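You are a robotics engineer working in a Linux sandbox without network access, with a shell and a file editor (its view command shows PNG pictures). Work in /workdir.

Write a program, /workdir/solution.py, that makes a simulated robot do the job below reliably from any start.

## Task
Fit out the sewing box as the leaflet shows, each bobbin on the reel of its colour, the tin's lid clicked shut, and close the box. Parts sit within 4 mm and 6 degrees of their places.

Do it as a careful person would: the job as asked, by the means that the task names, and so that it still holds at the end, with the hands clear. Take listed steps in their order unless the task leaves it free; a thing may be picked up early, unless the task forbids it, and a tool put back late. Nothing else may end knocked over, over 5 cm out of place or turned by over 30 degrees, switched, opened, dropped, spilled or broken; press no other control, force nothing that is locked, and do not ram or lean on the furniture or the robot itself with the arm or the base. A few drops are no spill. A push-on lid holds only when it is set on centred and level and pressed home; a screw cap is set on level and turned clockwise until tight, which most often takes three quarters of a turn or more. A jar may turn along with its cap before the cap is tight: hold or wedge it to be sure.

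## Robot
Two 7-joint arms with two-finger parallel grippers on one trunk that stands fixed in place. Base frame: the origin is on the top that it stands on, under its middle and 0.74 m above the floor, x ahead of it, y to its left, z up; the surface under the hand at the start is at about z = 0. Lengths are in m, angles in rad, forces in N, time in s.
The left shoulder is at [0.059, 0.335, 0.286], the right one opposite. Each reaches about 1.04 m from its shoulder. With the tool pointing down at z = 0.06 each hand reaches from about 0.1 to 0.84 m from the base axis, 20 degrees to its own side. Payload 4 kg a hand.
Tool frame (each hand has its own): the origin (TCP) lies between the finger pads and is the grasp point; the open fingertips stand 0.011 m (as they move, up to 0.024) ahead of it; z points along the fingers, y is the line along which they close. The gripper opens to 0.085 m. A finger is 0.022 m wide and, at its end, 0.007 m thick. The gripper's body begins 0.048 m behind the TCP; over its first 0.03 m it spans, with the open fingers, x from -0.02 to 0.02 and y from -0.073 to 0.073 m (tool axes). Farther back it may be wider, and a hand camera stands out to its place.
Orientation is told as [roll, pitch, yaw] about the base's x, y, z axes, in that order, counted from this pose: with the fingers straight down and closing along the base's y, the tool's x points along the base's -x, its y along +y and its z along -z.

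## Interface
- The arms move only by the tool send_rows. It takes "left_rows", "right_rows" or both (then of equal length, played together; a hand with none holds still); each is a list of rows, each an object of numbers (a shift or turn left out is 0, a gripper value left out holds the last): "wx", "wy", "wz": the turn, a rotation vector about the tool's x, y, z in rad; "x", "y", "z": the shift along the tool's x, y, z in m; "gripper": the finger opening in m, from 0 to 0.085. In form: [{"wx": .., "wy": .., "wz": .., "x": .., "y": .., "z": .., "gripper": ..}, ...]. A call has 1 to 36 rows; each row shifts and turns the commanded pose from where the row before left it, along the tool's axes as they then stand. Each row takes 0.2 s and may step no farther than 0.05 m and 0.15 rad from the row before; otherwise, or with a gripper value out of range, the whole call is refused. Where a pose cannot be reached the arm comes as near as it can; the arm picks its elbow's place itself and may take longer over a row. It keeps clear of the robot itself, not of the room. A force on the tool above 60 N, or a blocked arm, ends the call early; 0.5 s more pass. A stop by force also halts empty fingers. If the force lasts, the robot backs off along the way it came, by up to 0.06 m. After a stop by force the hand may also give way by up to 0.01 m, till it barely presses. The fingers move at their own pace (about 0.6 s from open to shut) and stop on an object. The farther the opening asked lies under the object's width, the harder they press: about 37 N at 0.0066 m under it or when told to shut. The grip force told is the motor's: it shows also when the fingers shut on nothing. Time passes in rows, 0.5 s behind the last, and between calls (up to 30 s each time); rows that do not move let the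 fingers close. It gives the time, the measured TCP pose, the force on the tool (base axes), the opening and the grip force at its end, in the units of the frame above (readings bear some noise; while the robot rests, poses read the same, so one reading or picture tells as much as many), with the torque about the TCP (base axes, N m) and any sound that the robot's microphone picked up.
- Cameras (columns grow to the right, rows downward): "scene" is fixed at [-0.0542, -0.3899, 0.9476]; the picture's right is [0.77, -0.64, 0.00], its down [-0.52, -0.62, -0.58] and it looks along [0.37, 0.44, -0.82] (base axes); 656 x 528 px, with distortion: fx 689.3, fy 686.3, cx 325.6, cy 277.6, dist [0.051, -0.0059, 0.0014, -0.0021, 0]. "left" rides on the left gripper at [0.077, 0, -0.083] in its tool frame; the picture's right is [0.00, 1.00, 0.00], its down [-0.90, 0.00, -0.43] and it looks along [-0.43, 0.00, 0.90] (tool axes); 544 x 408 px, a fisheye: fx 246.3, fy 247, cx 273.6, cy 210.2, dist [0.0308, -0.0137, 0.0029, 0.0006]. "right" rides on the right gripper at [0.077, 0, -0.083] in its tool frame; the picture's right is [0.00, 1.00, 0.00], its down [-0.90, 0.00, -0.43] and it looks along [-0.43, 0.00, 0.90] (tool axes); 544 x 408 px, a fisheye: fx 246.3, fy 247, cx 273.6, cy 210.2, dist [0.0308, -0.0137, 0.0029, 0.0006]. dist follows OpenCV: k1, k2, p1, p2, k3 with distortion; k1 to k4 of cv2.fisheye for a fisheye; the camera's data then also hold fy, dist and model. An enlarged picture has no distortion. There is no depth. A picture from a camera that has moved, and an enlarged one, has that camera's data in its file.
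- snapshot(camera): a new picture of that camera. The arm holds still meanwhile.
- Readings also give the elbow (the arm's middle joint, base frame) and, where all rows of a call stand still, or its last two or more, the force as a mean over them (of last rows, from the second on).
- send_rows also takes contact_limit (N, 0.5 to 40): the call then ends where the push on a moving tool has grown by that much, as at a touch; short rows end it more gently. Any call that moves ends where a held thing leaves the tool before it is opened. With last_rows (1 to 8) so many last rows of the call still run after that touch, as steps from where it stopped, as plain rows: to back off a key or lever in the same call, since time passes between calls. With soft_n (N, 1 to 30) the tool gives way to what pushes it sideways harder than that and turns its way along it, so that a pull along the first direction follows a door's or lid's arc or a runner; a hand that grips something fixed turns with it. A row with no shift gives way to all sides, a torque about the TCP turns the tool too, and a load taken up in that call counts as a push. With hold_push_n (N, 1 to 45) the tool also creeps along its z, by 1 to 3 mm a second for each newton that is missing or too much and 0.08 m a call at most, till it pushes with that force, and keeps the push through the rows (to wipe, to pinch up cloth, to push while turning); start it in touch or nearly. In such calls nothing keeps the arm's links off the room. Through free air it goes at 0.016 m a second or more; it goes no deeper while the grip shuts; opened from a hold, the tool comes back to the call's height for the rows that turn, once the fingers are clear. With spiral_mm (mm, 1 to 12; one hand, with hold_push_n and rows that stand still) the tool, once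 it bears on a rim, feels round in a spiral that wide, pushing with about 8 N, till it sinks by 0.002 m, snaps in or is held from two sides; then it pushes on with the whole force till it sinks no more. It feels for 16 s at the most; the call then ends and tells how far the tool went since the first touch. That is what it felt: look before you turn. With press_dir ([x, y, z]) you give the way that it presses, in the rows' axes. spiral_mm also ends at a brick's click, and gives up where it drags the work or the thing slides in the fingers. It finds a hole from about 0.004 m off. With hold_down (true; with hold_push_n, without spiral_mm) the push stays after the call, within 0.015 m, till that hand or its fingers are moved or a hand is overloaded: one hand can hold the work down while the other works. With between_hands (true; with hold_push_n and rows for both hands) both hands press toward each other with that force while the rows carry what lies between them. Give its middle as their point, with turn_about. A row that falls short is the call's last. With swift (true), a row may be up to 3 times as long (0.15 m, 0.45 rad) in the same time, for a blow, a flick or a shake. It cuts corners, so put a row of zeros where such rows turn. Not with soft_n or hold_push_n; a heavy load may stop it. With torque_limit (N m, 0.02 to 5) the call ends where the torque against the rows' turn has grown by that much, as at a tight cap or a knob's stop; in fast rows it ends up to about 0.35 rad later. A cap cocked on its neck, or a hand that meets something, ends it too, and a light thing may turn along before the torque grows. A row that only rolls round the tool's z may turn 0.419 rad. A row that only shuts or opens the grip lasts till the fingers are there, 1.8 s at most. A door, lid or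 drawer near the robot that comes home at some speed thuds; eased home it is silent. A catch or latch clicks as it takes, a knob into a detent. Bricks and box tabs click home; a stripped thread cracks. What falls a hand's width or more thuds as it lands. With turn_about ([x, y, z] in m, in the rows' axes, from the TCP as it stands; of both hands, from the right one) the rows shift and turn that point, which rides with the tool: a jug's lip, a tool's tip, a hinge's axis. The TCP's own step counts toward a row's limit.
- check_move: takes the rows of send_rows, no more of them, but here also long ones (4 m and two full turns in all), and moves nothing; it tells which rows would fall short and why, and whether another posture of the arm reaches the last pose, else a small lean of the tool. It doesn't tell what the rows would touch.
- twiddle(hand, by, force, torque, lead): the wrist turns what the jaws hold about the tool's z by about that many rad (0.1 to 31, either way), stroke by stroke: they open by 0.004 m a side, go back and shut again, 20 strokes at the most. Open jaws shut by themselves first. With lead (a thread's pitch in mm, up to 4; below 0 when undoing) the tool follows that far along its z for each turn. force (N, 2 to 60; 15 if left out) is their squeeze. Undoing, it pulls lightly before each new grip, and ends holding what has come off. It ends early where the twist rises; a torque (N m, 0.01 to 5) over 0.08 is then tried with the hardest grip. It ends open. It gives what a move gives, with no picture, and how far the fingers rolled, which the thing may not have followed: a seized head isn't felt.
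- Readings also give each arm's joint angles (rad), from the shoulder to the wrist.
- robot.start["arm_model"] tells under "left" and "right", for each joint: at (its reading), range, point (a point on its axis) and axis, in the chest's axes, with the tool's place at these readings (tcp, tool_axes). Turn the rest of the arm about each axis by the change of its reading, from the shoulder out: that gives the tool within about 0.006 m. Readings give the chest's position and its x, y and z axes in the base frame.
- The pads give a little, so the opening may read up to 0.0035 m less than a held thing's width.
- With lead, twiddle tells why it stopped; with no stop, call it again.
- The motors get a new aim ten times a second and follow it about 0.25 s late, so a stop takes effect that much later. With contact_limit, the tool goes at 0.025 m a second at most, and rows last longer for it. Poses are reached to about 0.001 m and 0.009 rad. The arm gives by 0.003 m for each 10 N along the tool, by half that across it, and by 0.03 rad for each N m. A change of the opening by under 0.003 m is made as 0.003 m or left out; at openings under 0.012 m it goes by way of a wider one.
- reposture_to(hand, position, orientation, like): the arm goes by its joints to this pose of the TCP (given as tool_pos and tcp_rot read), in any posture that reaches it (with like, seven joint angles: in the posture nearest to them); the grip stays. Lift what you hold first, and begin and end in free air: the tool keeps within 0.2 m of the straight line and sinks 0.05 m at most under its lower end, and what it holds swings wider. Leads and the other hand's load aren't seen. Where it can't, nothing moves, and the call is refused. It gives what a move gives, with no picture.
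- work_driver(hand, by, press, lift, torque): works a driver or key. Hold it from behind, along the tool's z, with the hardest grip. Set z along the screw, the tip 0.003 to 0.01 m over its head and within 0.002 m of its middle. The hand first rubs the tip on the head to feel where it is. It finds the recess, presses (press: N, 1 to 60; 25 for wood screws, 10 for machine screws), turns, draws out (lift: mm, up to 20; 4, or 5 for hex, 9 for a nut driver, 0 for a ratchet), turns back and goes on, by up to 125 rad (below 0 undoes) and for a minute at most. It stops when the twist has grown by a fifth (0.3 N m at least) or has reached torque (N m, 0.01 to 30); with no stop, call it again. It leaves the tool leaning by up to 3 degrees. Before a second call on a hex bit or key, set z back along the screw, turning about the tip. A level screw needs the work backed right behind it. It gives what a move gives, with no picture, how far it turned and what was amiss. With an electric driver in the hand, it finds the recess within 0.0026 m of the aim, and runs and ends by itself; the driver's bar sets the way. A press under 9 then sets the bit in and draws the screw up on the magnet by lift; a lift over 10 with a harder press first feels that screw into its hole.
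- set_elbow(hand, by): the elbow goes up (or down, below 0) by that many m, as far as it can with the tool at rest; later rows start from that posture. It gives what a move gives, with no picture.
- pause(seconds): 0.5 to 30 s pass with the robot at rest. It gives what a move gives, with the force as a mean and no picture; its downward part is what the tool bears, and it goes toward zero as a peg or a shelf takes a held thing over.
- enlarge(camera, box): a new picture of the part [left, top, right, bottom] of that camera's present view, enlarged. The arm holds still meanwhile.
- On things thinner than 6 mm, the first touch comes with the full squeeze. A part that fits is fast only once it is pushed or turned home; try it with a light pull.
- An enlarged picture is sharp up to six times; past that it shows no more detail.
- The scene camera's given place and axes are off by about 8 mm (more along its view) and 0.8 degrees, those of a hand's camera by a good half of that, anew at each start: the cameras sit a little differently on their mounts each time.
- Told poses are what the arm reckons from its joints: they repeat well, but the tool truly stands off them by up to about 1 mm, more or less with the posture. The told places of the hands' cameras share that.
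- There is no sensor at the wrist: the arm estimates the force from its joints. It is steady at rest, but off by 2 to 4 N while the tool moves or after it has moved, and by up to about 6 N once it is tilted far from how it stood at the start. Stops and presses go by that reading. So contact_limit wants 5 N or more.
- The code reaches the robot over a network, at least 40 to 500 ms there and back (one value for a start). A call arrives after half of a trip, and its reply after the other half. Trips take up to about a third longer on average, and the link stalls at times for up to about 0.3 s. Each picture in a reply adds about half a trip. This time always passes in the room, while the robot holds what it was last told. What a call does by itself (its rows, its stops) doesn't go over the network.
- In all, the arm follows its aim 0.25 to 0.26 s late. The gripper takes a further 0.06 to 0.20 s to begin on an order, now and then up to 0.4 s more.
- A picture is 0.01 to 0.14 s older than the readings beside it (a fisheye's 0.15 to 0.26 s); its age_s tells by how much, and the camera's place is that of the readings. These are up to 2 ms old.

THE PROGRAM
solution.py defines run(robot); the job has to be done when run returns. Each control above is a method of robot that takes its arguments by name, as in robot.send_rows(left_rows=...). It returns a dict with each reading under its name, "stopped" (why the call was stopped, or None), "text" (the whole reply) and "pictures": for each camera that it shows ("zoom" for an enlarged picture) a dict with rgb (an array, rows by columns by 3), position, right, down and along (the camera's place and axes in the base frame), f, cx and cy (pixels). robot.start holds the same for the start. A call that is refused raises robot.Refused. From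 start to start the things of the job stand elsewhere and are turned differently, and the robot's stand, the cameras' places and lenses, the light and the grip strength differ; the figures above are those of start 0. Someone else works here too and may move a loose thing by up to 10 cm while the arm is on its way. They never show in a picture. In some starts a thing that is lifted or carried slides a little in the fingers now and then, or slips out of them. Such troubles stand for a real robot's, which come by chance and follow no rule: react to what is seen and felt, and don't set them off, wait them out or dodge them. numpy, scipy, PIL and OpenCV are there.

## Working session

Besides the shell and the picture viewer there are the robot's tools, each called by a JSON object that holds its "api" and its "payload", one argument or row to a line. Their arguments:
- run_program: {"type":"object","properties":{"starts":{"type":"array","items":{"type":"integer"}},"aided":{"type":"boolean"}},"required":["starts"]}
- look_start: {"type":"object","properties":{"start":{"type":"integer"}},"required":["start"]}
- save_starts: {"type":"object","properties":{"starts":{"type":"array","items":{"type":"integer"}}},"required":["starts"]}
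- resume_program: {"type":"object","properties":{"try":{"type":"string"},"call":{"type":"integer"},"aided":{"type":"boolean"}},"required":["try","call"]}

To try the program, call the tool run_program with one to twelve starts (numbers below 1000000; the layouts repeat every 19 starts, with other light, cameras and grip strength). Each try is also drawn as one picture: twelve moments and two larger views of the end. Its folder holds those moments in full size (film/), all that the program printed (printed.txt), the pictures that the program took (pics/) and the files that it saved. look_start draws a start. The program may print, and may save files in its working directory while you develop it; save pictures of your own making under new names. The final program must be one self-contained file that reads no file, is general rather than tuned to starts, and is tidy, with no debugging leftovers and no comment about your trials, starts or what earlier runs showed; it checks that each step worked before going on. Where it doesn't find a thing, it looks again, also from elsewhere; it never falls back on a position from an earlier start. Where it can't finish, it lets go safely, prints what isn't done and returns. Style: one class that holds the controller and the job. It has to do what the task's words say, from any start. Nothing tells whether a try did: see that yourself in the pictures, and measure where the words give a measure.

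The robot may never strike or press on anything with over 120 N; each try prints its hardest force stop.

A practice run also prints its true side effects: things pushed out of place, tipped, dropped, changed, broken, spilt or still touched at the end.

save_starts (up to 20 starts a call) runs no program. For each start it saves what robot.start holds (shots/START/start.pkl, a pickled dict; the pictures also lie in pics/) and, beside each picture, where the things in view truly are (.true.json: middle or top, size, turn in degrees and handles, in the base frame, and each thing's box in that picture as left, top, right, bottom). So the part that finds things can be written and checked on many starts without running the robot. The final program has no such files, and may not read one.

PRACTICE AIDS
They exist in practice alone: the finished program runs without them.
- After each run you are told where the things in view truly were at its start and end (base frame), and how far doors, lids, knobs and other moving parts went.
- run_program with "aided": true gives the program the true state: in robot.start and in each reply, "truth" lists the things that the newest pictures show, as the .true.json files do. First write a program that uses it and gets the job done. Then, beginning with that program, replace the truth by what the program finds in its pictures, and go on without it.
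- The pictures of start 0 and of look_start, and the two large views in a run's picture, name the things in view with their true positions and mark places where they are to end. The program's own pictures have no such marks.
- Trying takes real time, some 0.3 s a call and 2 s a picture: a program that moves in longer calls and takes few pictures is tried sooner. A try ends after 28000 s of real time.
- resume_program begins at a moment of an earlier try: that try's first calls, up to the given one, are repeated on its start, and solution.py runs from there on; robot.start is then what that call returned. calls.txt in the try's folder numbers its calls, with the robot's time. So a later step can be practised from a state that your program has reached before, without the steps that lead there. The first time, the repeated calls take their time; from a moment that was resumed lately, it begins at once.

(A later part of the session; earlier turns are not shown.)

View /tmp/a.png

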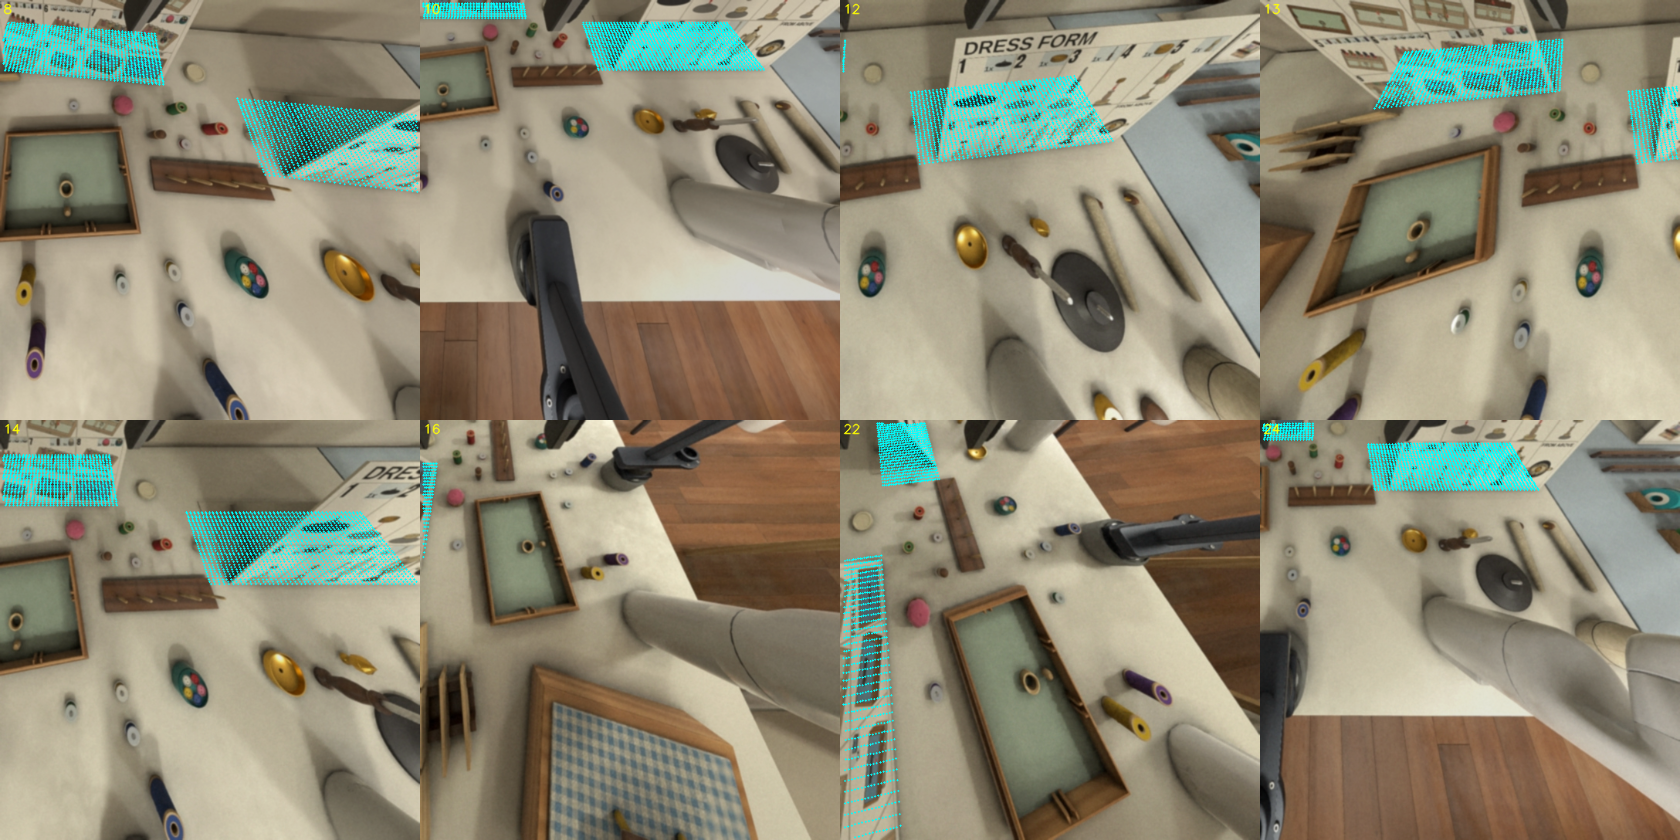

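```bash
cd /workdir && wc -l parts/*.py && cat parts/0_head.py parts/1_shapes.py
```

```text
  271 parts/0_head.py
   57 parts/1_shapes.py
   74 parts/2_things.py
  147 parts/3_see.py
  327 parts/4_find.py
  107 parts/5_move.py
  147 parts/6_plan.py
  296 parts/7_job.py
 1426 total
"""Fits out the sewing box as its leaflet shows and closes it.

The hand cameras are calibrated on the box, every part is found by fitting its
known outline to pictures, and each is carried to its place and checked there.
Tables are in millimetres; all else is in metres and radians.
"""
from itertools import combinations, product
from types import SimpleNamespace as Record

import cv2
import numpy as np
from numpy.linalg import inv, norm
from scipy import ndimage
from scipy.spatial import ConvexHull, cKDTree
from scipy.spatial.transform import Rotation

MM = 0.001
SIDE = {"left": 1, "right": -1}
OTHER = {"left": "right", "right": "left"}
DOWN = np.diag([-1.0, 1.0, -1.0, 1.0])
ROW = ("x", "y", "z", "wx", "wy", "wz")
UP = np.array([0, 0, 1.0, 0, 0, 0])
STILL = {"x": 0.0}
ROUGH = np.array([0.0008] * 3 + [0.006] * 3)  # how closely an arm meets its aim
HIGH = 0.35
HOVER = 0.08  # how far a hand stands back from a thing to look at it
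SPARE, RELEASE = 0.012, 0.008  # how much wider than a thing the fingers open to take it and to leave it
PARK = {"left": (0.35, 0.52, HIGH, 0, 0, 1.2), "right": (0.30, -0.55, HIGH, 0, 0, -1.3)}
READY = {"left": (0.42, 0.28, 0.38, 0, 0, 0.8), "right": (0.42, -0.28, 0.38, 0, 0, -0.8)}
STATIONS = {  # x, y and yaw of the tool, from where the hand's camera overlooks the table
    "left": ((0.45, 0.50, 0.8), (0.33, 0.56, 2.2), (0.28, 0.25, 3.3), (0.42, 0.35, 1.57), (0.45, 0.22, 0.1),
             (0.25, 0.10, 0.0)),
    "right": ((0.48, -0.20, -0.1), (0.48, 0.10, 0.0), (0.40, 0.15, -1.57), (0.27, 0.08, -3.0), (0.25, -0.22, -3.3),
              (0.48, -0.10, -1.7), (0.25, -0.08, 0.0))}


def frame(x=0.0, y=0.0, z=0.0, roll=0.0, pitch=0.0, yaw=0.0):
    """The rigid motion with this shift and these turns about x, y and z."""
    motion = np.eye(4)
    (cr, cp, cy), (sr, sp, sy) = np.cos([roll, pitch, yaw]), np.sin([roll, pitch, yaw])
    motion[:3] = [[cy * cp, cy * sp * sr - sy * cr, cy * sp * cr + sy * sr, x],
                  [sy * cp, sy * sp * sr + cy * cr, sy * sp * cr - cy * sr, y],
                  [-sp, cp * sr, cp * cr, z]]
    return motion


def moved(motion, points):
    return points @ motion[:3, :3].T + motion[:3, 3]


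def heading(motion):
    return np.arctan2(motion[1, 0], motion[0, 0])


def tool_at(pose):
    """The tool's frame for a pose of a hand."""
    return frame(*pose) @ DOWN


def pose_of(tool, near):
    """The pose of a hand that has this tool frame, with the yaw that is nearest to near."""
    roll, pitch, yaw = Rotation.from_matrix((tool @ DOWN)[:3, :3]).as_euler("xyz")
    return np.array([*tool[:3, 3], roll, pitch, near + (yaw - near + np.pi) % (2 * np.pi) - np.pi])


def backed(pose, length):
    """The pose after drawing back along the fingers."""
    return pose - length * np.r_[tool_at(pose)[:3, 2], 0, 0, 0]


def steps(way, length, angle):
    """The poses of a way, filled in so that no step is longer or turns more than this."""
    poses = [np.array(way[0], float)]
    for goal in way[1:]:
        change = goal - poses[-1]
        count = int(max(norm(change[:3]) / length, abs(change[3:]).sum() / angle)) + 1
        poses += list(np.linspace(poses[-1], goal, count + 1)[1:])
    return poses


def arm(hand, tool):
    """The wrist's bearing and distance from the shoulder, and its bend when the elbow is up."""
    x, y, z = tool[:3, 3] - 0.3095 * tool[:3, 2] - [0.06, SIDE[hand] * 0.33, 0.286]
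    bearing, span = np.arctan2(y, x), norm([x, y, z])
    dip = np.arccos(np.clip((span ** 2 + 0.3143 ** 2 - 0.4208 ** 2) / (2 * 0.3143 * span), -1, 1)) - np.arcsin(z / span)
    return bearing, span, np.arccos(frame(pitch=dip, yaw=bearing)[:3, 0] @ tool[:3, 2])


def middle_yaw(hand, tool):
    """The yaw at which the arm's last joint stands in the middle of its range."""
    return arm(hand, tool)[0] + SIDE[hand] * np.pi


def strain(hand, pose):
    """How near a pose is to the arm's limits: 0 where it is easy, over 1 where it is out of reach."""
    bearing, span, bend = arm(hand, tool_at(pose))
    mast = np.array([-0.07, -SIDE[hand] * 0.33])
    along = np.array([np.cos(bearing), np.sin(bearing)])
    apart = norm(mast - along * np.clip(mast @ along, 0, span))
    return max(0, (0.32 - span) / 0.068, (span - 0.64) / 0.08, (bend - 1.7) / 0.3, (0.17 - apart) / 0.07,
               (abs(pose[5] - bearing - SIDE[hand] * np.pi) - 2.2) / 0.8)


def line(start, end, step=5.0):
    """Points along a straight edge, each followed by its direction."""
    start, end = np.array(start, float), np.array(end, float)
    length = norm(end - start)
    count = max(2, round(length / step))
    along = (np.arange(count)[:, None] + 0.5) / count
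    return np.hstack([(start + along * (end - start)) * MM, np.tile((end - start) / length, (count, 1))])


def loop(corners, step=5.0):
    return np.vstack([line(a, b, step) for a, b in zip(corners, corners[1:] + corners[:1])])


def rectangle(half_x, half_y, z, step=5.0):
    return loop([(-half_x, -half_y, z), (half_x, -half_y, z), (half_x, half_y, z), (-half_x, half_y, z)], step)


def circle(radius, z, x=0.0, y=0.0):
    turn = np.linspace(0, 2 * np.pi, int(16 + 1.5 * radius), endpoint=False)
    cos, sin = np.cos(turn), np.sin(turn)
    return np.stack([(x + radius * cos) * MM, (y + radius * sin) * MM, z * MM + 0 * turn, -sin, cos, 0 * turn], 1)


def block(x0, x1, y0, y1, z0, z1):
    """A solid: middle, half sizes, and a radius that rounds it to an upright cylinder."""
    return [(x0 + x1) / 2, (y0 + y1) / 2, (z0 + z1) / 2, abs(x1 - x0) / 2, abs(y1 - y0) / 2, abs(z1 - z0) / 2, 1e4]


def drum(radius, z0, z1, x=0.0, y=0.0):
    return [x, y, (z0 + z1) / 2, radius, radius, (z1 - z0) / 2, radius]


def walls(half_x, half_y, thickness, z0, z1):
    """Four blocks around an open rectangle."""
    out_x, out_y = half_x + thickness, half_y + thickness
    return [solid for s in (-1, 1) for solid in (block(s * half_x, s * out_x, -out_y, out_y, z0, z1),
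                                                 block(-out_x, out_x, s * half_y, s * out_y, z0, z1))]


def shape(solids, edges=(), flanks=(), dome=None):
    """The outlines of upright cones' flanks (x, y, r0, z0, r1, z1) and of a dome (r, z0, z1) depend on the eye."""
    solids = np.array(solids, float) * MM
    points = surface(solids)
    middle = (points.min(0) + points.max(0)) / 2
    return Record(solids=solids, surface=points, hull=points[ConvexHull(points).vertices], middle=middle,
                  radius=norm(points - middle, axis=1).max(), edges=np.vstack([np.zeros((0, 6)), *edges]),
                  flanks=flanks, dome=dome, aspects=None)


def turned(profile, rings, dome=None):
    """A round shape from its profile (radius, height) and the circles that show on it."""
    steps = [(a, b) for a, b in zip(profile, profile[1:]) if b[1] > a[1]]
    return shape([drum(min(a[0], b[0]), a[1], b[1]) for a, b in steps], [circle(*ring) for ring in rings],
                 [(0, 0, *a, *b) for a, b in steps if not dome or a[1] < dome[1]], dome)


def meeting(solids, starts, ways):
    """After what share of its way each ray first meets a solid; infinite where it meets none."""
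    start, way = starts[..., None, :] - solids[:, :3], ways[..., None, :] + 1e-9
    half = solids[:, 3:6] - [0.15 * MM, 0.15 * MM, 0.02 * MM]
    a, b = (-half - start) / way, (half - start) / way
    speed = (way[..., :2] ** 2).sum(-1)
    middle = -(start[..., :2] * way[..., :2]).sum(-1) / speed
    chord = middle ** 2 - ((start[..., :2] ** 2).sum(-1) - (solids[:, 6] - 0.15 * MM) ** 2) / speed
    chord = np.sqrt(np.maximum(chord, 0))
    enter = np.maximum(np.maximum(np.minimum(a, b).max(-1), middle - chord), 0)
    leave = np.minimum(np.maximum(a, b).min(-1), middle + chord)
    return np.where(leave > enter + 1e-4, enter, np.inf).min(-1)


def hidden(solids, points, eye):
    """Which points the solids hide from the eye."""
    return meeting(solids, points, eye - points) < 1


def distance(solids, points):
    """How far each point is from the nearest solid; below zero inside."""
    offset = points[:, None] - solids[:, :3]
    beyond = np.abs(offset) - solids[:, 3:6]
    flat = np.maximum(norm(np.maximum(beyond[..., :2], 0), axis=2) + np.minimum(beyond[..., :2].max(2), 0),
                      norm(offset[..., :2], axis=2) - solids[:, 6])
    up = beyond[..., 2]
    return (np.hypot(np.maximum(flat, 0), np.maximum(up, 0)) + np.minimum(np.maximum(flat, up), 0)).min(1)


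def outline(form, eye):
    """The shape's edges together with the outlines of its round faces as seen from the eye."""
    edges = [form.edges]
    for x, y, r0, z0, r1, z1 in form.flanks:
        ex, ey, ez = eye / MM - [x, y, 0]
        lean = (r0 + (r1 - r0) / (z1 - z0) * (ez - z0)) / np.hypot(ex, ey)
        for side in (-1, 1) if abs(lean) < 0.9 and z1 - z0 > 2 else ():
            turn = np.arctan2(ey, ex) + side * np.arccos(lean)
            cos, sin = np.cos(turn), np.sin(turn)
            edges.append(line((x + r0 * cos, y + r0 * sin, z0), (x + r1 * cos, y + r1 * sin, z1), 3.0))
    if form.dome:
        radius, z0, z1 = form.dome
        scale = np.array([1, 1, (z1 - z0) / radius])
        sight = (eye - [0, 0, z0 * MM]) / scale
        ring = circle(radius, radius ** 2 * MM / norm(sight)).reshape(-1, 2, 3)
        ring = (ring @ np.vstack([np.linalg.svd(sight[None])[2][1:], sight / norm(sight)]) * scale).reshape(-1, 6)
        edges.append(ring[ring[:, 2] > -0.1 * MM * radius] + z0 * MM * UP)
    return np.vstack(edges)


def surface(solids):
    """Points that cover the solids' tops and sides."""
    points = []
    for x, y, z, half_x, half_y, half_z, radius in solids:
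        u, v = (a.ravel() for a in np.meshgrid(*(np.linspace(-h, h, int(h / 0.003) + 2) for h in (half_x, half_y))))
        scale = np.minimum(1, radius / (np.hypot(u, v) + 1e-9))
        rim = (abs(u) == half_x) | (abs(v) == half_y)
        for depth in np.linspace(0, 2 * half_z, int(half_z / 0.007) + 2):
            points.append(np.stack([x + u * scale, y + v * scale, z + half_z - depth + 0 * u], 1)[rim | (depth == 0)])
    return np.vstack(points)


def spiral(count):
    """Evenly spread shares from 0 to 1, each with a bearing as a complex number."""
    return (np.arange(count) + 0.5) / count, np.exp(2.39996j * np.arange(count))


def aspects(form):
    """How a shape looks from many directions: points on its edges and on its faces, and how large it shows."""
    if form.aspects is None:
        share, bearing = spiral(200)
        flat = bearing * np.sqrt(1 - (2 * share - 1) ** 2)
        sights, edges, faces, areas = np.stack([flat.real, flat.imag, 2 * share - 1], 1), [], [], []
        share, bearing = spiral(1500)
        flat = form.radius * np.sqrt(share) * bearing
        for sight in sights:
            eye = form.middle + max(0.25, 3 * form.radius) * sight
            seen = outline(form, eye)
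            seen = seen[~hidden(form.solids, seen[:, :3], eye)]
            edges.append(seen[np.linspace(0, len(seen) - 1, 48).astype(int)])
            ways = form.middle - eye + np.stack([flat.real, flat.imag], 1) @ np.linalg.svd(sight[None])[2][1:]
            reach = meeting(form.solids, eye, ways)
            hits = eye + ways[reach < np.inf] * reach[reach < np.inf, None]
            faces.append(hits[np.linspace(0, len(hits) - 1, 32).astype(int)])
            areas.append(len(hits))
        edges = np.float32(edges)
        form.aspects = Record(sights=np.float32(sights), points=np.hstack([edges[..., :3], np.float32(faces)]),
                              along=edges[..., 3:], areas=areas / np.mean(areas))
    return form.aspects


def lean(pose):
    """The angle between a thing's axis and the vertical."""
    return np.arccos(np.clip(pose[2, 2], -1, 1))


def gripper(opening):
    """The solids of fingers, body, wrist and camera in the tool's frame; the camera comes last."""
    half, tip = opening / 2 / MM, fingertip(opening) / MM
    fingers = [solid for s in (-1, 1) for solid in (
        block(-11, 11, s * half, s * (half + 7.5), tip - 37.5, tip),
        block(-11, 11, s * half, s * (half + 15), tip - 37.5, tip - 24),
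        block(-19, 19, s * 0.8 * half, s * (half + 30), -48, tip - 34),
        block(-19, 19, s * 20, s * max(half + 30, 56), -48, -30))]
    return MM * np.array(fingers + [block(-20, 20, -73, 73, -80, -48), drum(46, -360, -78),
                                    block(40, 80, -47, 47, -180, -130), block(40, 104, -16, 16, -122, -74)])


def fingertip(opening):
    """How far the fingertips stand ahead of the tool's point."""
    return np.sqrt(0.0575 ** 2 - (opening / 2 - 0.005) ** 2) - 0.0332


PEGS = (90, 45, 0, -45, -90)
GUIDES = ([block(8 + s * 2.9, 8 + s * 8, t * 114.2, t * 120, 8, 32) for s in (-1, 1) for t in (-1, 1)]
          + [block(-80, -74.2, t * 40 + s * 2.9, t * 40 + s * 8, 8, 32) for s in (-1, 1) for t in (-1, 1)])
BOX = shape(
    [block(-88, 88, -128, 128, 0, 8.3), *walls(80, 120, 11, 1.7, 22), *walls(80, 120, 5.2, 8, 32),
     *walls(80, 120, 2.2, 8, 36), *GUIDES, drum(13.5, 8, 18, -20), drum(6, 8, 20, -56)],
    [rectangle(*size, 8) for size in ((91, 131, 1.7), (91, 131, 22), (85.2, 125.2, 22), (85.2, 125.2, 32),
                                      (82.2, 122.2, 36), (80, 120, 36), (80, 120, 8.3))]
    + [circle(13.5, 20, -20), circle(9.3, 18, -20), circle(3.4, 23, -56)],
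    [(-20, 0, 13.5, 8.3, 13.5, 20), (-56, 0, 6, 8.3, 6, 19)])
LID = shape(
    [block(-91, 91, -131, 131, 0, 63), block(-78, 78, -119, 119, 63, 67), block(-8, 8, -50, 50, 87, 100.5)],
    [rectangle(91, 131, 0), rectangle(91, 131, 63), rectangle(78, 119, 67), rectangle(8, 50.5, 100.5, 3)]
    + [line((x, y, 0), (x, y, 63)) for x in (-91, 91) for y in (-131, 131)])
LONG_DIVIDER = shape(
    [block(-2.5, 2.5, -119.5, 119.5, 0, 20), block(-2.5, 2.5, -37, 37, 0, 40),
     block(-2.5, 2.5, 43, 119.5, 0, 40), block(-2.5, 2.5, -119.5, -43, 0, 40)],
    [loop([(x, y, z) for y, z in ((-119.5, 0), (-119.5, 40), (-43, 40), (-43, 20), (-37, 20), (-37, 40), (37, 40),
                                  (37, 20), (43, 20), (43, 40), (119.5, 40), (119.5, 0))], 4) for x in (-2.5, 2.5)]
    + [line((-2, y, z), (2, y, z), 1) for y, z in product((-119.5, -43, -37, 37, 43, 119.5), (40,))])
SHORT_DIVIDER = shape(
    [block(-2.5, 2.5, -49, 49, 21, 40), block(-2.5, 2.5, -49, 35.3, 0, 40), block(-2.5, 2.5, 41.1, 49, 0, 40)],
    [loop([(x, y, z) for y, z in ((-49, 0), (-49, 40), (49, 40), (49, 0), (41.1, 0), (41.1, 21), (35.3, 21),
                                  (35.3, 0))], 3) for x in (-2.5, 2.5)]
    + [line((-2, y, z), (2, y, z), 1) for y, z in product((-49, 49), (0, 40))])
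NOTCH = shape(SHORT_DIVIDER.solids / MM, [line((x, y, 0), (x, y, 21), 1) for x in (-2.5, 2.5) for y in (35.3, 41.1)])
RAIL = shape(
    [block(-28, 28, -118.5, 118.5, 0, 6.4), *(drum(2.75, 6, 67.5, 0, y) for y in PEGS)],
    [rectangle(28, 118.5, 0), rectangle(28, 118.5, 6.4)],
    [(0, y, *flank) for y in PEGS for flank in ((2.75, 6.4, 2.75, 63.5), (2.75, 63.5, 1.5, 67.7))])
REEL = turned([(12.9, 0), (12.9, 3.1), (12.1, 3.1), (12.1, 40.7), (12.9, 40.7), (12.9, 43.8)],
              [(12.1, 3.1), (12.9, 40.7), *product((12.9, 10.7, 5.45), (0, 43.8))])
BOBBIN = turned([(10, 0), (10, 1.4), (9.4, 1.4), (9.4, 10.2), (10, 10.2), (10, 11.3)],
                [(10, 0.3), (9.4, 1.4), (10, 11.3), (3.15, 11.3), (3.15, 0)])
NEEDLE_CASE = turned([(8.9, 0), (8.9, 51.5), (6, 55.3), (2, 57.3)], [(8.9, 0), (8.9, 37), (8.9, 41)], (8.9, 51.5, 57.5))
THIMBLE = turned([(9.6, 0), (9.6, 2), (8.9, 4), (7.9, 17.5), (5, 21.4)], [(9.6, 0), (5.4, 21.4)], (8, 17.5, 22.5))
CUSHION = turned([(22.2, 0), (23, 17), (22.5, 20), (22.3, 25), (18, 32), (11, 35.5), (3, 37)],
                 [(22.2, 0), (22.6, 20)], (22.7, 25, 37.5))
TIN = turned([(23.5, 0), (23.5, 21), (21.5, 21), (21.5, 27)], [(23.5, 0), (23.5, 21), (21.5, 27)])
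TIN_LID = turned([(25.1, 0), (25.1, 10.5), (23.2, 13.2)], [(25.1, 0), (23.2, 13.2), (19.1, 13.2)])


TRUNK = shape([drum(52, 0, 55), block(-50, 50, -38, 38, 50, 85), block(-110, 75, -27, 27, 85, 104),
               block(-80, 15, -16, 16, 100, 900), drum(47, 0, 700, 60, 330), drum(47, 0, 700, 60, -330)])

# Colours against the bare table: log ratios of brightness, red to green and green to blue.
THREADS = {  # the thread, a reel's label, a bobbin's flange
    "red": ((-1.2, 0.9, -0.03), (-0.7, 0.76, 0.1), (0.05, 0.01, -0.09)),
    "yellow": ((-0.85, 0.18, 1.0), (-0.25, 0.15, 0.72), (0.05, -0.015, -0.015)),
    "green": ((-1.3, -0.49, 0.36), (-0.7, -0.33, 0.36), (0.05, -0.08, -0.065)),
    "blue": ((-1.3, -0.21, -0.5), (-0.55, -0.13, -0.45), (0.05, -0.06, -0.11)),
    "purple": ((-1.05, 0.31, -0.62), (-0.5, 0.27, -0.4), (0.05, -0.04, -0.125))}
TABLE, FELT, GINGHAM, STEEL = (-0.1, 0.005, 0.01), (-0.15, -0.1, 0.01), (-0.22, -0.05, -0.09), (-0.25, 0.04, 0.055)
OAK, WALNUT, BEECH = (-0.68, 0.27, 0.28), (-0.75, 0.26, 0.19), (-0.4, 0.16, 0.22)
PINK, TEAL, CREAM = (-0.32, 0.63, -0.28), (-0.85, -0.52, -0.04), (0, 0.035, 0.09)
```

```bash
cd /workdir && cat parts/2_things.py parts/3_see.py
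```

```text
def part(name, form, coats, base, place, catches, width, tips, shifts=(0,), rest=0, symmetric=True, plan=None,
         top=None, side=None):
    """A thing of the job.

    coats gives its colours, each from a height upward.
    place (x, y, z, turn) is where it belongs on its base; on the way down it may catch at some heights over that.
    It is gripped at this width, with the fingertips at one of the heights tips and one of the shifts along it.
    rest is its height over the table while it waits.
    A flat thing is found by its plan (colour, half sizes, height), a round one by its top and its side (colour,
    radius, height).
    """
    return Record(name=name, shape=form, coats=coats, base=base, place=frame(*np.array(place[:3]) * MM, yaw=place[3]),
                  catches=np.array(catches) * MM, width=width * MM, tips=np.array(tips) * MM,
                  shifts=np.array(shifts) * MM, rest=rest * MM, symmetric=symmetric, plan=plan, top=top, side=side,
                  pose=None, lost=False, done=False)


def leaflet():
    """The box and its parts, in the leaflet's order. The box's x points to its rear, its y to its left."""
    box = part("box", BOX, {0: FELT, 9: OAK}, None, (0, 0, 0, 0), (), 0, (), symmetric=False, plan=(FELT, 78, 118, 12))
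    rail = part("peg rail", RAIL, {0: WALNUT, 7: BEECH}, box, (48.5, 0, 8.3, 0), (40, 28), 5.5, (36,),
                plan=(WALNUT, 28, 118, 6))
    tin = part("button tin", TIN, {0: TEAL}, box, (-36.7, -81, 8.3, 0), (40,), 47, (5, 9, 14),
               top=(TEAL, 2, 25), side=(TEAL, 23.5, 10))
    reels, bobbins = [], []
    for (name, (thread, label, flange)), y in zip(THREADS.items(), PEGS):
        wound = 0.45 * np.array(thread) - (0.3, 0, 0.03)
        reels.append(part(f"{name} reel", REEL, {0: label, 0.5: thread, 43.3: label}, rail, (0, y, 6.4, 0), (61.5,),
                          25.8, (18, 28), top=(label, 8, 43.8), side=(thread, 12.1, 22)))
        bobbins.append(part(f"{name} bobbin", BOBBIN, {0: flange, 1.2: wound, 10.4: flange}, rail, (0, y, 50.2, 0),
                            (17.5,), 20.4, (2.5,), top=(flange, 6.5, 11.4), side=(wound, 9.5, 5)))
    return box, [
        part("long divider", LONG_DIVIDER, {0: BEECH}, box, (8, 0, 8.3, 0), (28, 24), 5, (20,), (0, -20, 20), rest=6,
             plan=(BEECH, 2.5, 119, 44)),
        *(part(f"{side} short divider", SHORT_DIVIDER, {0: BEECH}, box, (-30.2, y, 8.3, -np.pi / 2), (40, 28, 24, 19),
               5, (20,), (0, -20, 20), rest=6, symmetric=False, plan=(BEECH, 2.5, 49, 44))
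          for side, y in (("left", 40), ("right", -40))),
        rail, *reels, *bobbins,
        part("needle case", NEEDLE_CASE, {0: WALNUT}, box, (-20, 0, 8.3, 0), (11.5,), 17.8, (24, 34),
             top=(WALNUT, 3, 56), side=((-1.05, 0.2, 0.13), 8.9, 20)),
        part("thimble", THIMBLE, {0: STEEL}, box, (-56, 0, 8.3, 0), (15,), 18, (3.5, 8, 11),
             top=((0, 0.015, 0.03), 3, 21.4), side=(STEEL, 8.5, 10)),
        part("pincushion", CUSHION, {0: OAK, 20: PINK}, box, (-36.7, 81, 8.3, 0), (40,), 45.5, (4, 9),
             top=(PINK, 9, 35), side=(OAK, 22.5, 8)),
        tin,
        part("tin lid", TIN_LID, {0: CREAM}, tin, (0, 0, 21, 0), (6,), 50.4, (2.5,),
             top=(CREAM, 10, 13.2), side=((-0.33, 0.035, 0.09), 25.1, 6)),
        part("box lid", LID, {0: OAK, 62: GINGHAM, 68: WALNUT}, box, (0, 0, 22, 0), (14, 10), 16, (78,),
             plan=(GINGHAM, 78, 119, 67))]


class SewingBox:
    """Runs the robot and does the job. A pose of a hand is x, y, z, roll, pitch and yaw, as the robot tells it."""

    def __init__(self, robot):
        self.robot, self.state = robot, robot.start
        self.box, self.parts = leaflet()
        self.mount, self.lens = {}, {}
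        if 'left' in robot.start.get('pictures', {}):  #dbg
            for hand in SIDE:
                picture = robot.start["pictures"][hand]
                self.mount[hand] = inv(self.tool(hand)) @ self.told(picture)
                self.lens[hand] = Record(f=picture["f"], centre=np.array([picture["cx"], picture["cy"]]),
                                         size=np.array(picture["rgb"].shape[1::-1]))
        self.correction = {hand: np.eye(4) for hand in SIDE}
        self.white, self.gauge, self.mistaken = {}, [], []
        self.sheets = self.clutter = np.zeros((0, 3))
        self.wall = 0.70
        self.aimed = {hand: self.pose(hand) for hand in SIDE}
        self.held, self.clicked = None, False

    def known(self, but=None):
        return [thing for thing in (self.box, *self.parts) if thing.pose is not None and thing is not but]

    # Pictures

    @staticmethod
    def told(picture):
        """The camera's pose as the robot tells it."""
        pose = frame(*picture["position"])
        pose[:3, :3] = Rotation.from_matrix(np.stack([picture[k] for k in ("right", "down", "along")], 1)).as_matrix()
        return pose

    def make_view(self, hand, picture):
        told = self.told(picture)
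        return Record(hand=hand, told=told, f=picture["f"], centre=np.array([picture["cx"], picture["cy"]]),
                      image=cv2.GaussianBlur(picture["rgb"].astype(np.float32) / 255, (0, 0), 0.8),
                      tool=told @ inv(self.mount[hand]), opening=self.opening(hand))

    def enlarge(self, hand, box):
        return self.make_view(hand, self.robot.enlarge(camera=hand, box=[int(v) for v in box])["pictures"]["zoom"])

    def look(self, hand, points, margin=0.008):
        """An enlarged picture of as much of these points as the hand's camera sees."""
        lens = self.lens[hand]
        points = moved(inv(self.tool(hand) @ self.mount[hand] @ self.correction[hand]), points)
        off_axis = norm(points[:, :2], axis=1, keepdims=True) + 1e-9
        pixels = lens.f * points[:, :2] / off_axis * np.arctan2(off_axis, points[:, 2:]) + lens.centre
        first, last = np.array([60, 4]), lens.size - [60, 40]
        spare = lens.f * margin / norm(points, axis=1).min()
        low, high = np.clip(pixels.min(0) - spare, first, last), np.clip(pixels.max(0) + spare, first, last)
        half = np.clip((high - low).max(), 150, (last - first).min()) // 2
        middle = np.clip((low + high) // 2, first + half, last - half)
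        return self.enlarge(hand, [*(middle - half), *(middle + half)])

    def look_at(self, hand, thing):
        return self.look(hand, moved(thing.pose, thing.shape.surface))

    def camera(self, view):
        return view.told @ self.correction[view.hand]

    @staticmethod
    def project(view, points):
        """Pixels of points given in the camera's frame, and which of them lie in the picture."""
        pixels = view.f * points[..., :2] / np.maximum(points[..., 2:], 0.01) + view.centre
        height, width = view.image.shape[:2]
        inside = (points[..., 2] > 0.02) & (pixels > 3).all(-1) & (pixels < [width - 4, height - 4]).all(-1)
        return pixels, inside

    def visible_edges(self, view, form, pose, others=()):
        """The edge points of a shape that neither it, the fingers nor the other things hide."""
        camera = self.camera(view)
        eye = camera[:3, 3]
        edges = outline(form, moved(inv(pose), eye))
        edges = edges[self.project(view, moved(inv(camera) @ pose, edges[:, :3]))[1]]
        fingers = gripper(view.opening)[:-1]
        for solids, place in [(form.solids, pose), (fingers, view.tool), *((o.shape.solids, o.pose) for o in others)]:
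            edges = edges[~hidden(solids, moved(inv(place) @ pose, edges[:, :3]), moved(inv(place), eye))]
        return edges

    @staticmethod
    def edge_peaks(view, pixels, normals, reach):
        """Offsets and weights of the colour edges along each normal; a change of hue counts most."""
        steps = np.arange(-reach - 2, reach + 2.01, 0.5)
        samples = (pixels[:, None] + normals[:, None] * steps[:, None]).astype(np.float32)
        along = (normals[:, None, ::-1] * [-1, 1]).astype(np.float32)
        profile = sum(cv2.remap(view.image, samples + k * along, None, cv2.INTER_CUBIC,
                                borderMode=cv2.BORDER_REPLICATE) for k in (-2, 0, 2)) / 3
        slope = np.gradient(profile, 0.5, axis=1)
        colour = ndimage.gaussian_filter1d(profile, 8, axis=1) + 0.03
        level = norm(colour, axis=2)
        shade = (slope * colour).sum(2) / level
        strength = np.sqrt(shade ** 2 + 9 * np.maximum((slope ** 2).sum(2) - shade ** 2, 0)) / level
        before, here, after = strength[:, :-2], strength[:, 1:-1], strength[:, 2:]
        peak = (here > before) & (here >= after)
        shift = np.where(peak, 0.25 * (before - after) / np.minimum(before - 2 * here + after, -1e-9), 0)
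        return steps[1:-1] + shift, np.where(peak, here ** 2 / (here ** 2 + 0.03 ** 2), 0)

    def align(self, views, form, chain, spread, reaches, others=()):
        """Fits a shape's edges to pictures.

        chain(values, view) gives the shape's pose in that view's camera; the values are expected within
        spread of zero. Returns them and, for each view, the share of the edge points that found an edge.
        """
        spread = np.array(spread, float)
        values, support = np.zeros(len(spread)), np.zeros(len(views))
        for reach in reaches:
            rows = []
            for index, view in enumerate(views):
                local = chain(values * spread, view)
                edges = self.visible_edges(view, form, self.camera(view) @ local, others)
                if len(edges) < 8:
                    continue
                points = edges[:, :3]
                pixels = self.project(view, moved(local, points))[0]
                along = self.project(view, moved(local, points + 1e-5 * edges[:, 3:]))[0] - pixels
                normals = along[:, ::-1] * [1, -1] / (norm(along, axis=1, keepdims=True) + 1e-12)
                slopes = [((self.project(view, moved(chain((values + step) * spread, view), points))[0] - pixels)
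                           * normals).sum(1) / 1e-3 for step in 1e-3 * np.eye(len(spread))]
                rows.append((np.stack(slopes, 1), *self.edge_peaks(view, pixels, normals, reach),
                             np.full(len(points), index)))
            if not rows:
                break
            slopes, offsets, weights, owner = map(np.concatenate, zip(*rows))
            step = np.zeros(len(spread))
            for blur in np.geomspace(0.7 * reach, 0.9, 12):
                pull = weights * np.exp(-0.5 * ((offsets - (slopes @ step)[:, None]) / blur) ** 2)
                total = pull.sum(1)
                trust, target = total / (total + 0.1), (pull * offsets).sum(1) / (total + 1e-12)
                step = np.linalg.solve(slopes.T @ (slopes * trust[:, None]) + np.eye(len(spread)),
                                       slopes.T @ (trust * target) - values)
            values += step
            with np.errstate(invalid="ignore"):
                support = np.bincount(owner, pull.max(1), len(views)) / np.bincount(owner, minlength=len(views))
        return values * spread, support

    def fit(self, thing, views, spread, reach, axes=None):
        """Corrects the pose of a thing, which is off by less than reach; returns how well it shows.

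        spread tells how far it may shift along and turn about its own axes, or those given.
        """
        pose = thing.pose
        axes = pose if axes is None else axes
        scale = max(view.f / norm(self.camera(view)[:3, 3] - pose[:3, 3]) for view in views)
        others = [other for other in self.known(but=thing) if norm(other.pose[:2, 3] - pose[:2, 3]) < 0.25]
        local = inv(axes) @ pose
        values, support = self.align(views, thing.shape,
                                     lambda values, view: inv(self.camera(view)) @ axes @ frame(*values) @ local,
                                     spread, np.geomspace(np.clip(reach * scale, 4, 40), 3, 4), others)
        thing.pose = axes @ frame(*values) @ local
        self.dbg('fit', thing, views, others, np.round(values * 1000, 1), np.round(support, 2))  #dbg
        return np.nanmean(support) if np.isfinite(support).any() else 0.0

    def calibrate(self, hand):
        """Finds how the hand's camera sits on its mount from all its sets of pictures of the box."""
        views = [view for view in self.gauge if view.hand == hand]
        sets = sorted({view.set for view in views})

        def chain(values, view):
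            x, y, yaw = values[6:].reshape(-1, 3)[sets.index(view.set)]
            return inv(view.told @ first @ frame(*values[:6])) @ view.box @ frame(x, y, yaw=yaw)

        first = self.correction[hand]
        spread = [0.005] * 3 + [0.01] * 3 + [0.003, 0.003, 0.02] * len(sets)
        values, support = self.align(views, BOX, chain, spread, (14, 8, 4, 3, 2))
        self.correction[hand] = first @ frame(*values[:6])
        self.dbg('calibrate', hand, np.round(values * 1000, 1), np.round(support, 2))  #dbg
        if not np.nanmedian(support) > 0.5:
            raise RuntimeError(f"the {hand} camera's pictures of the box disagree")
```

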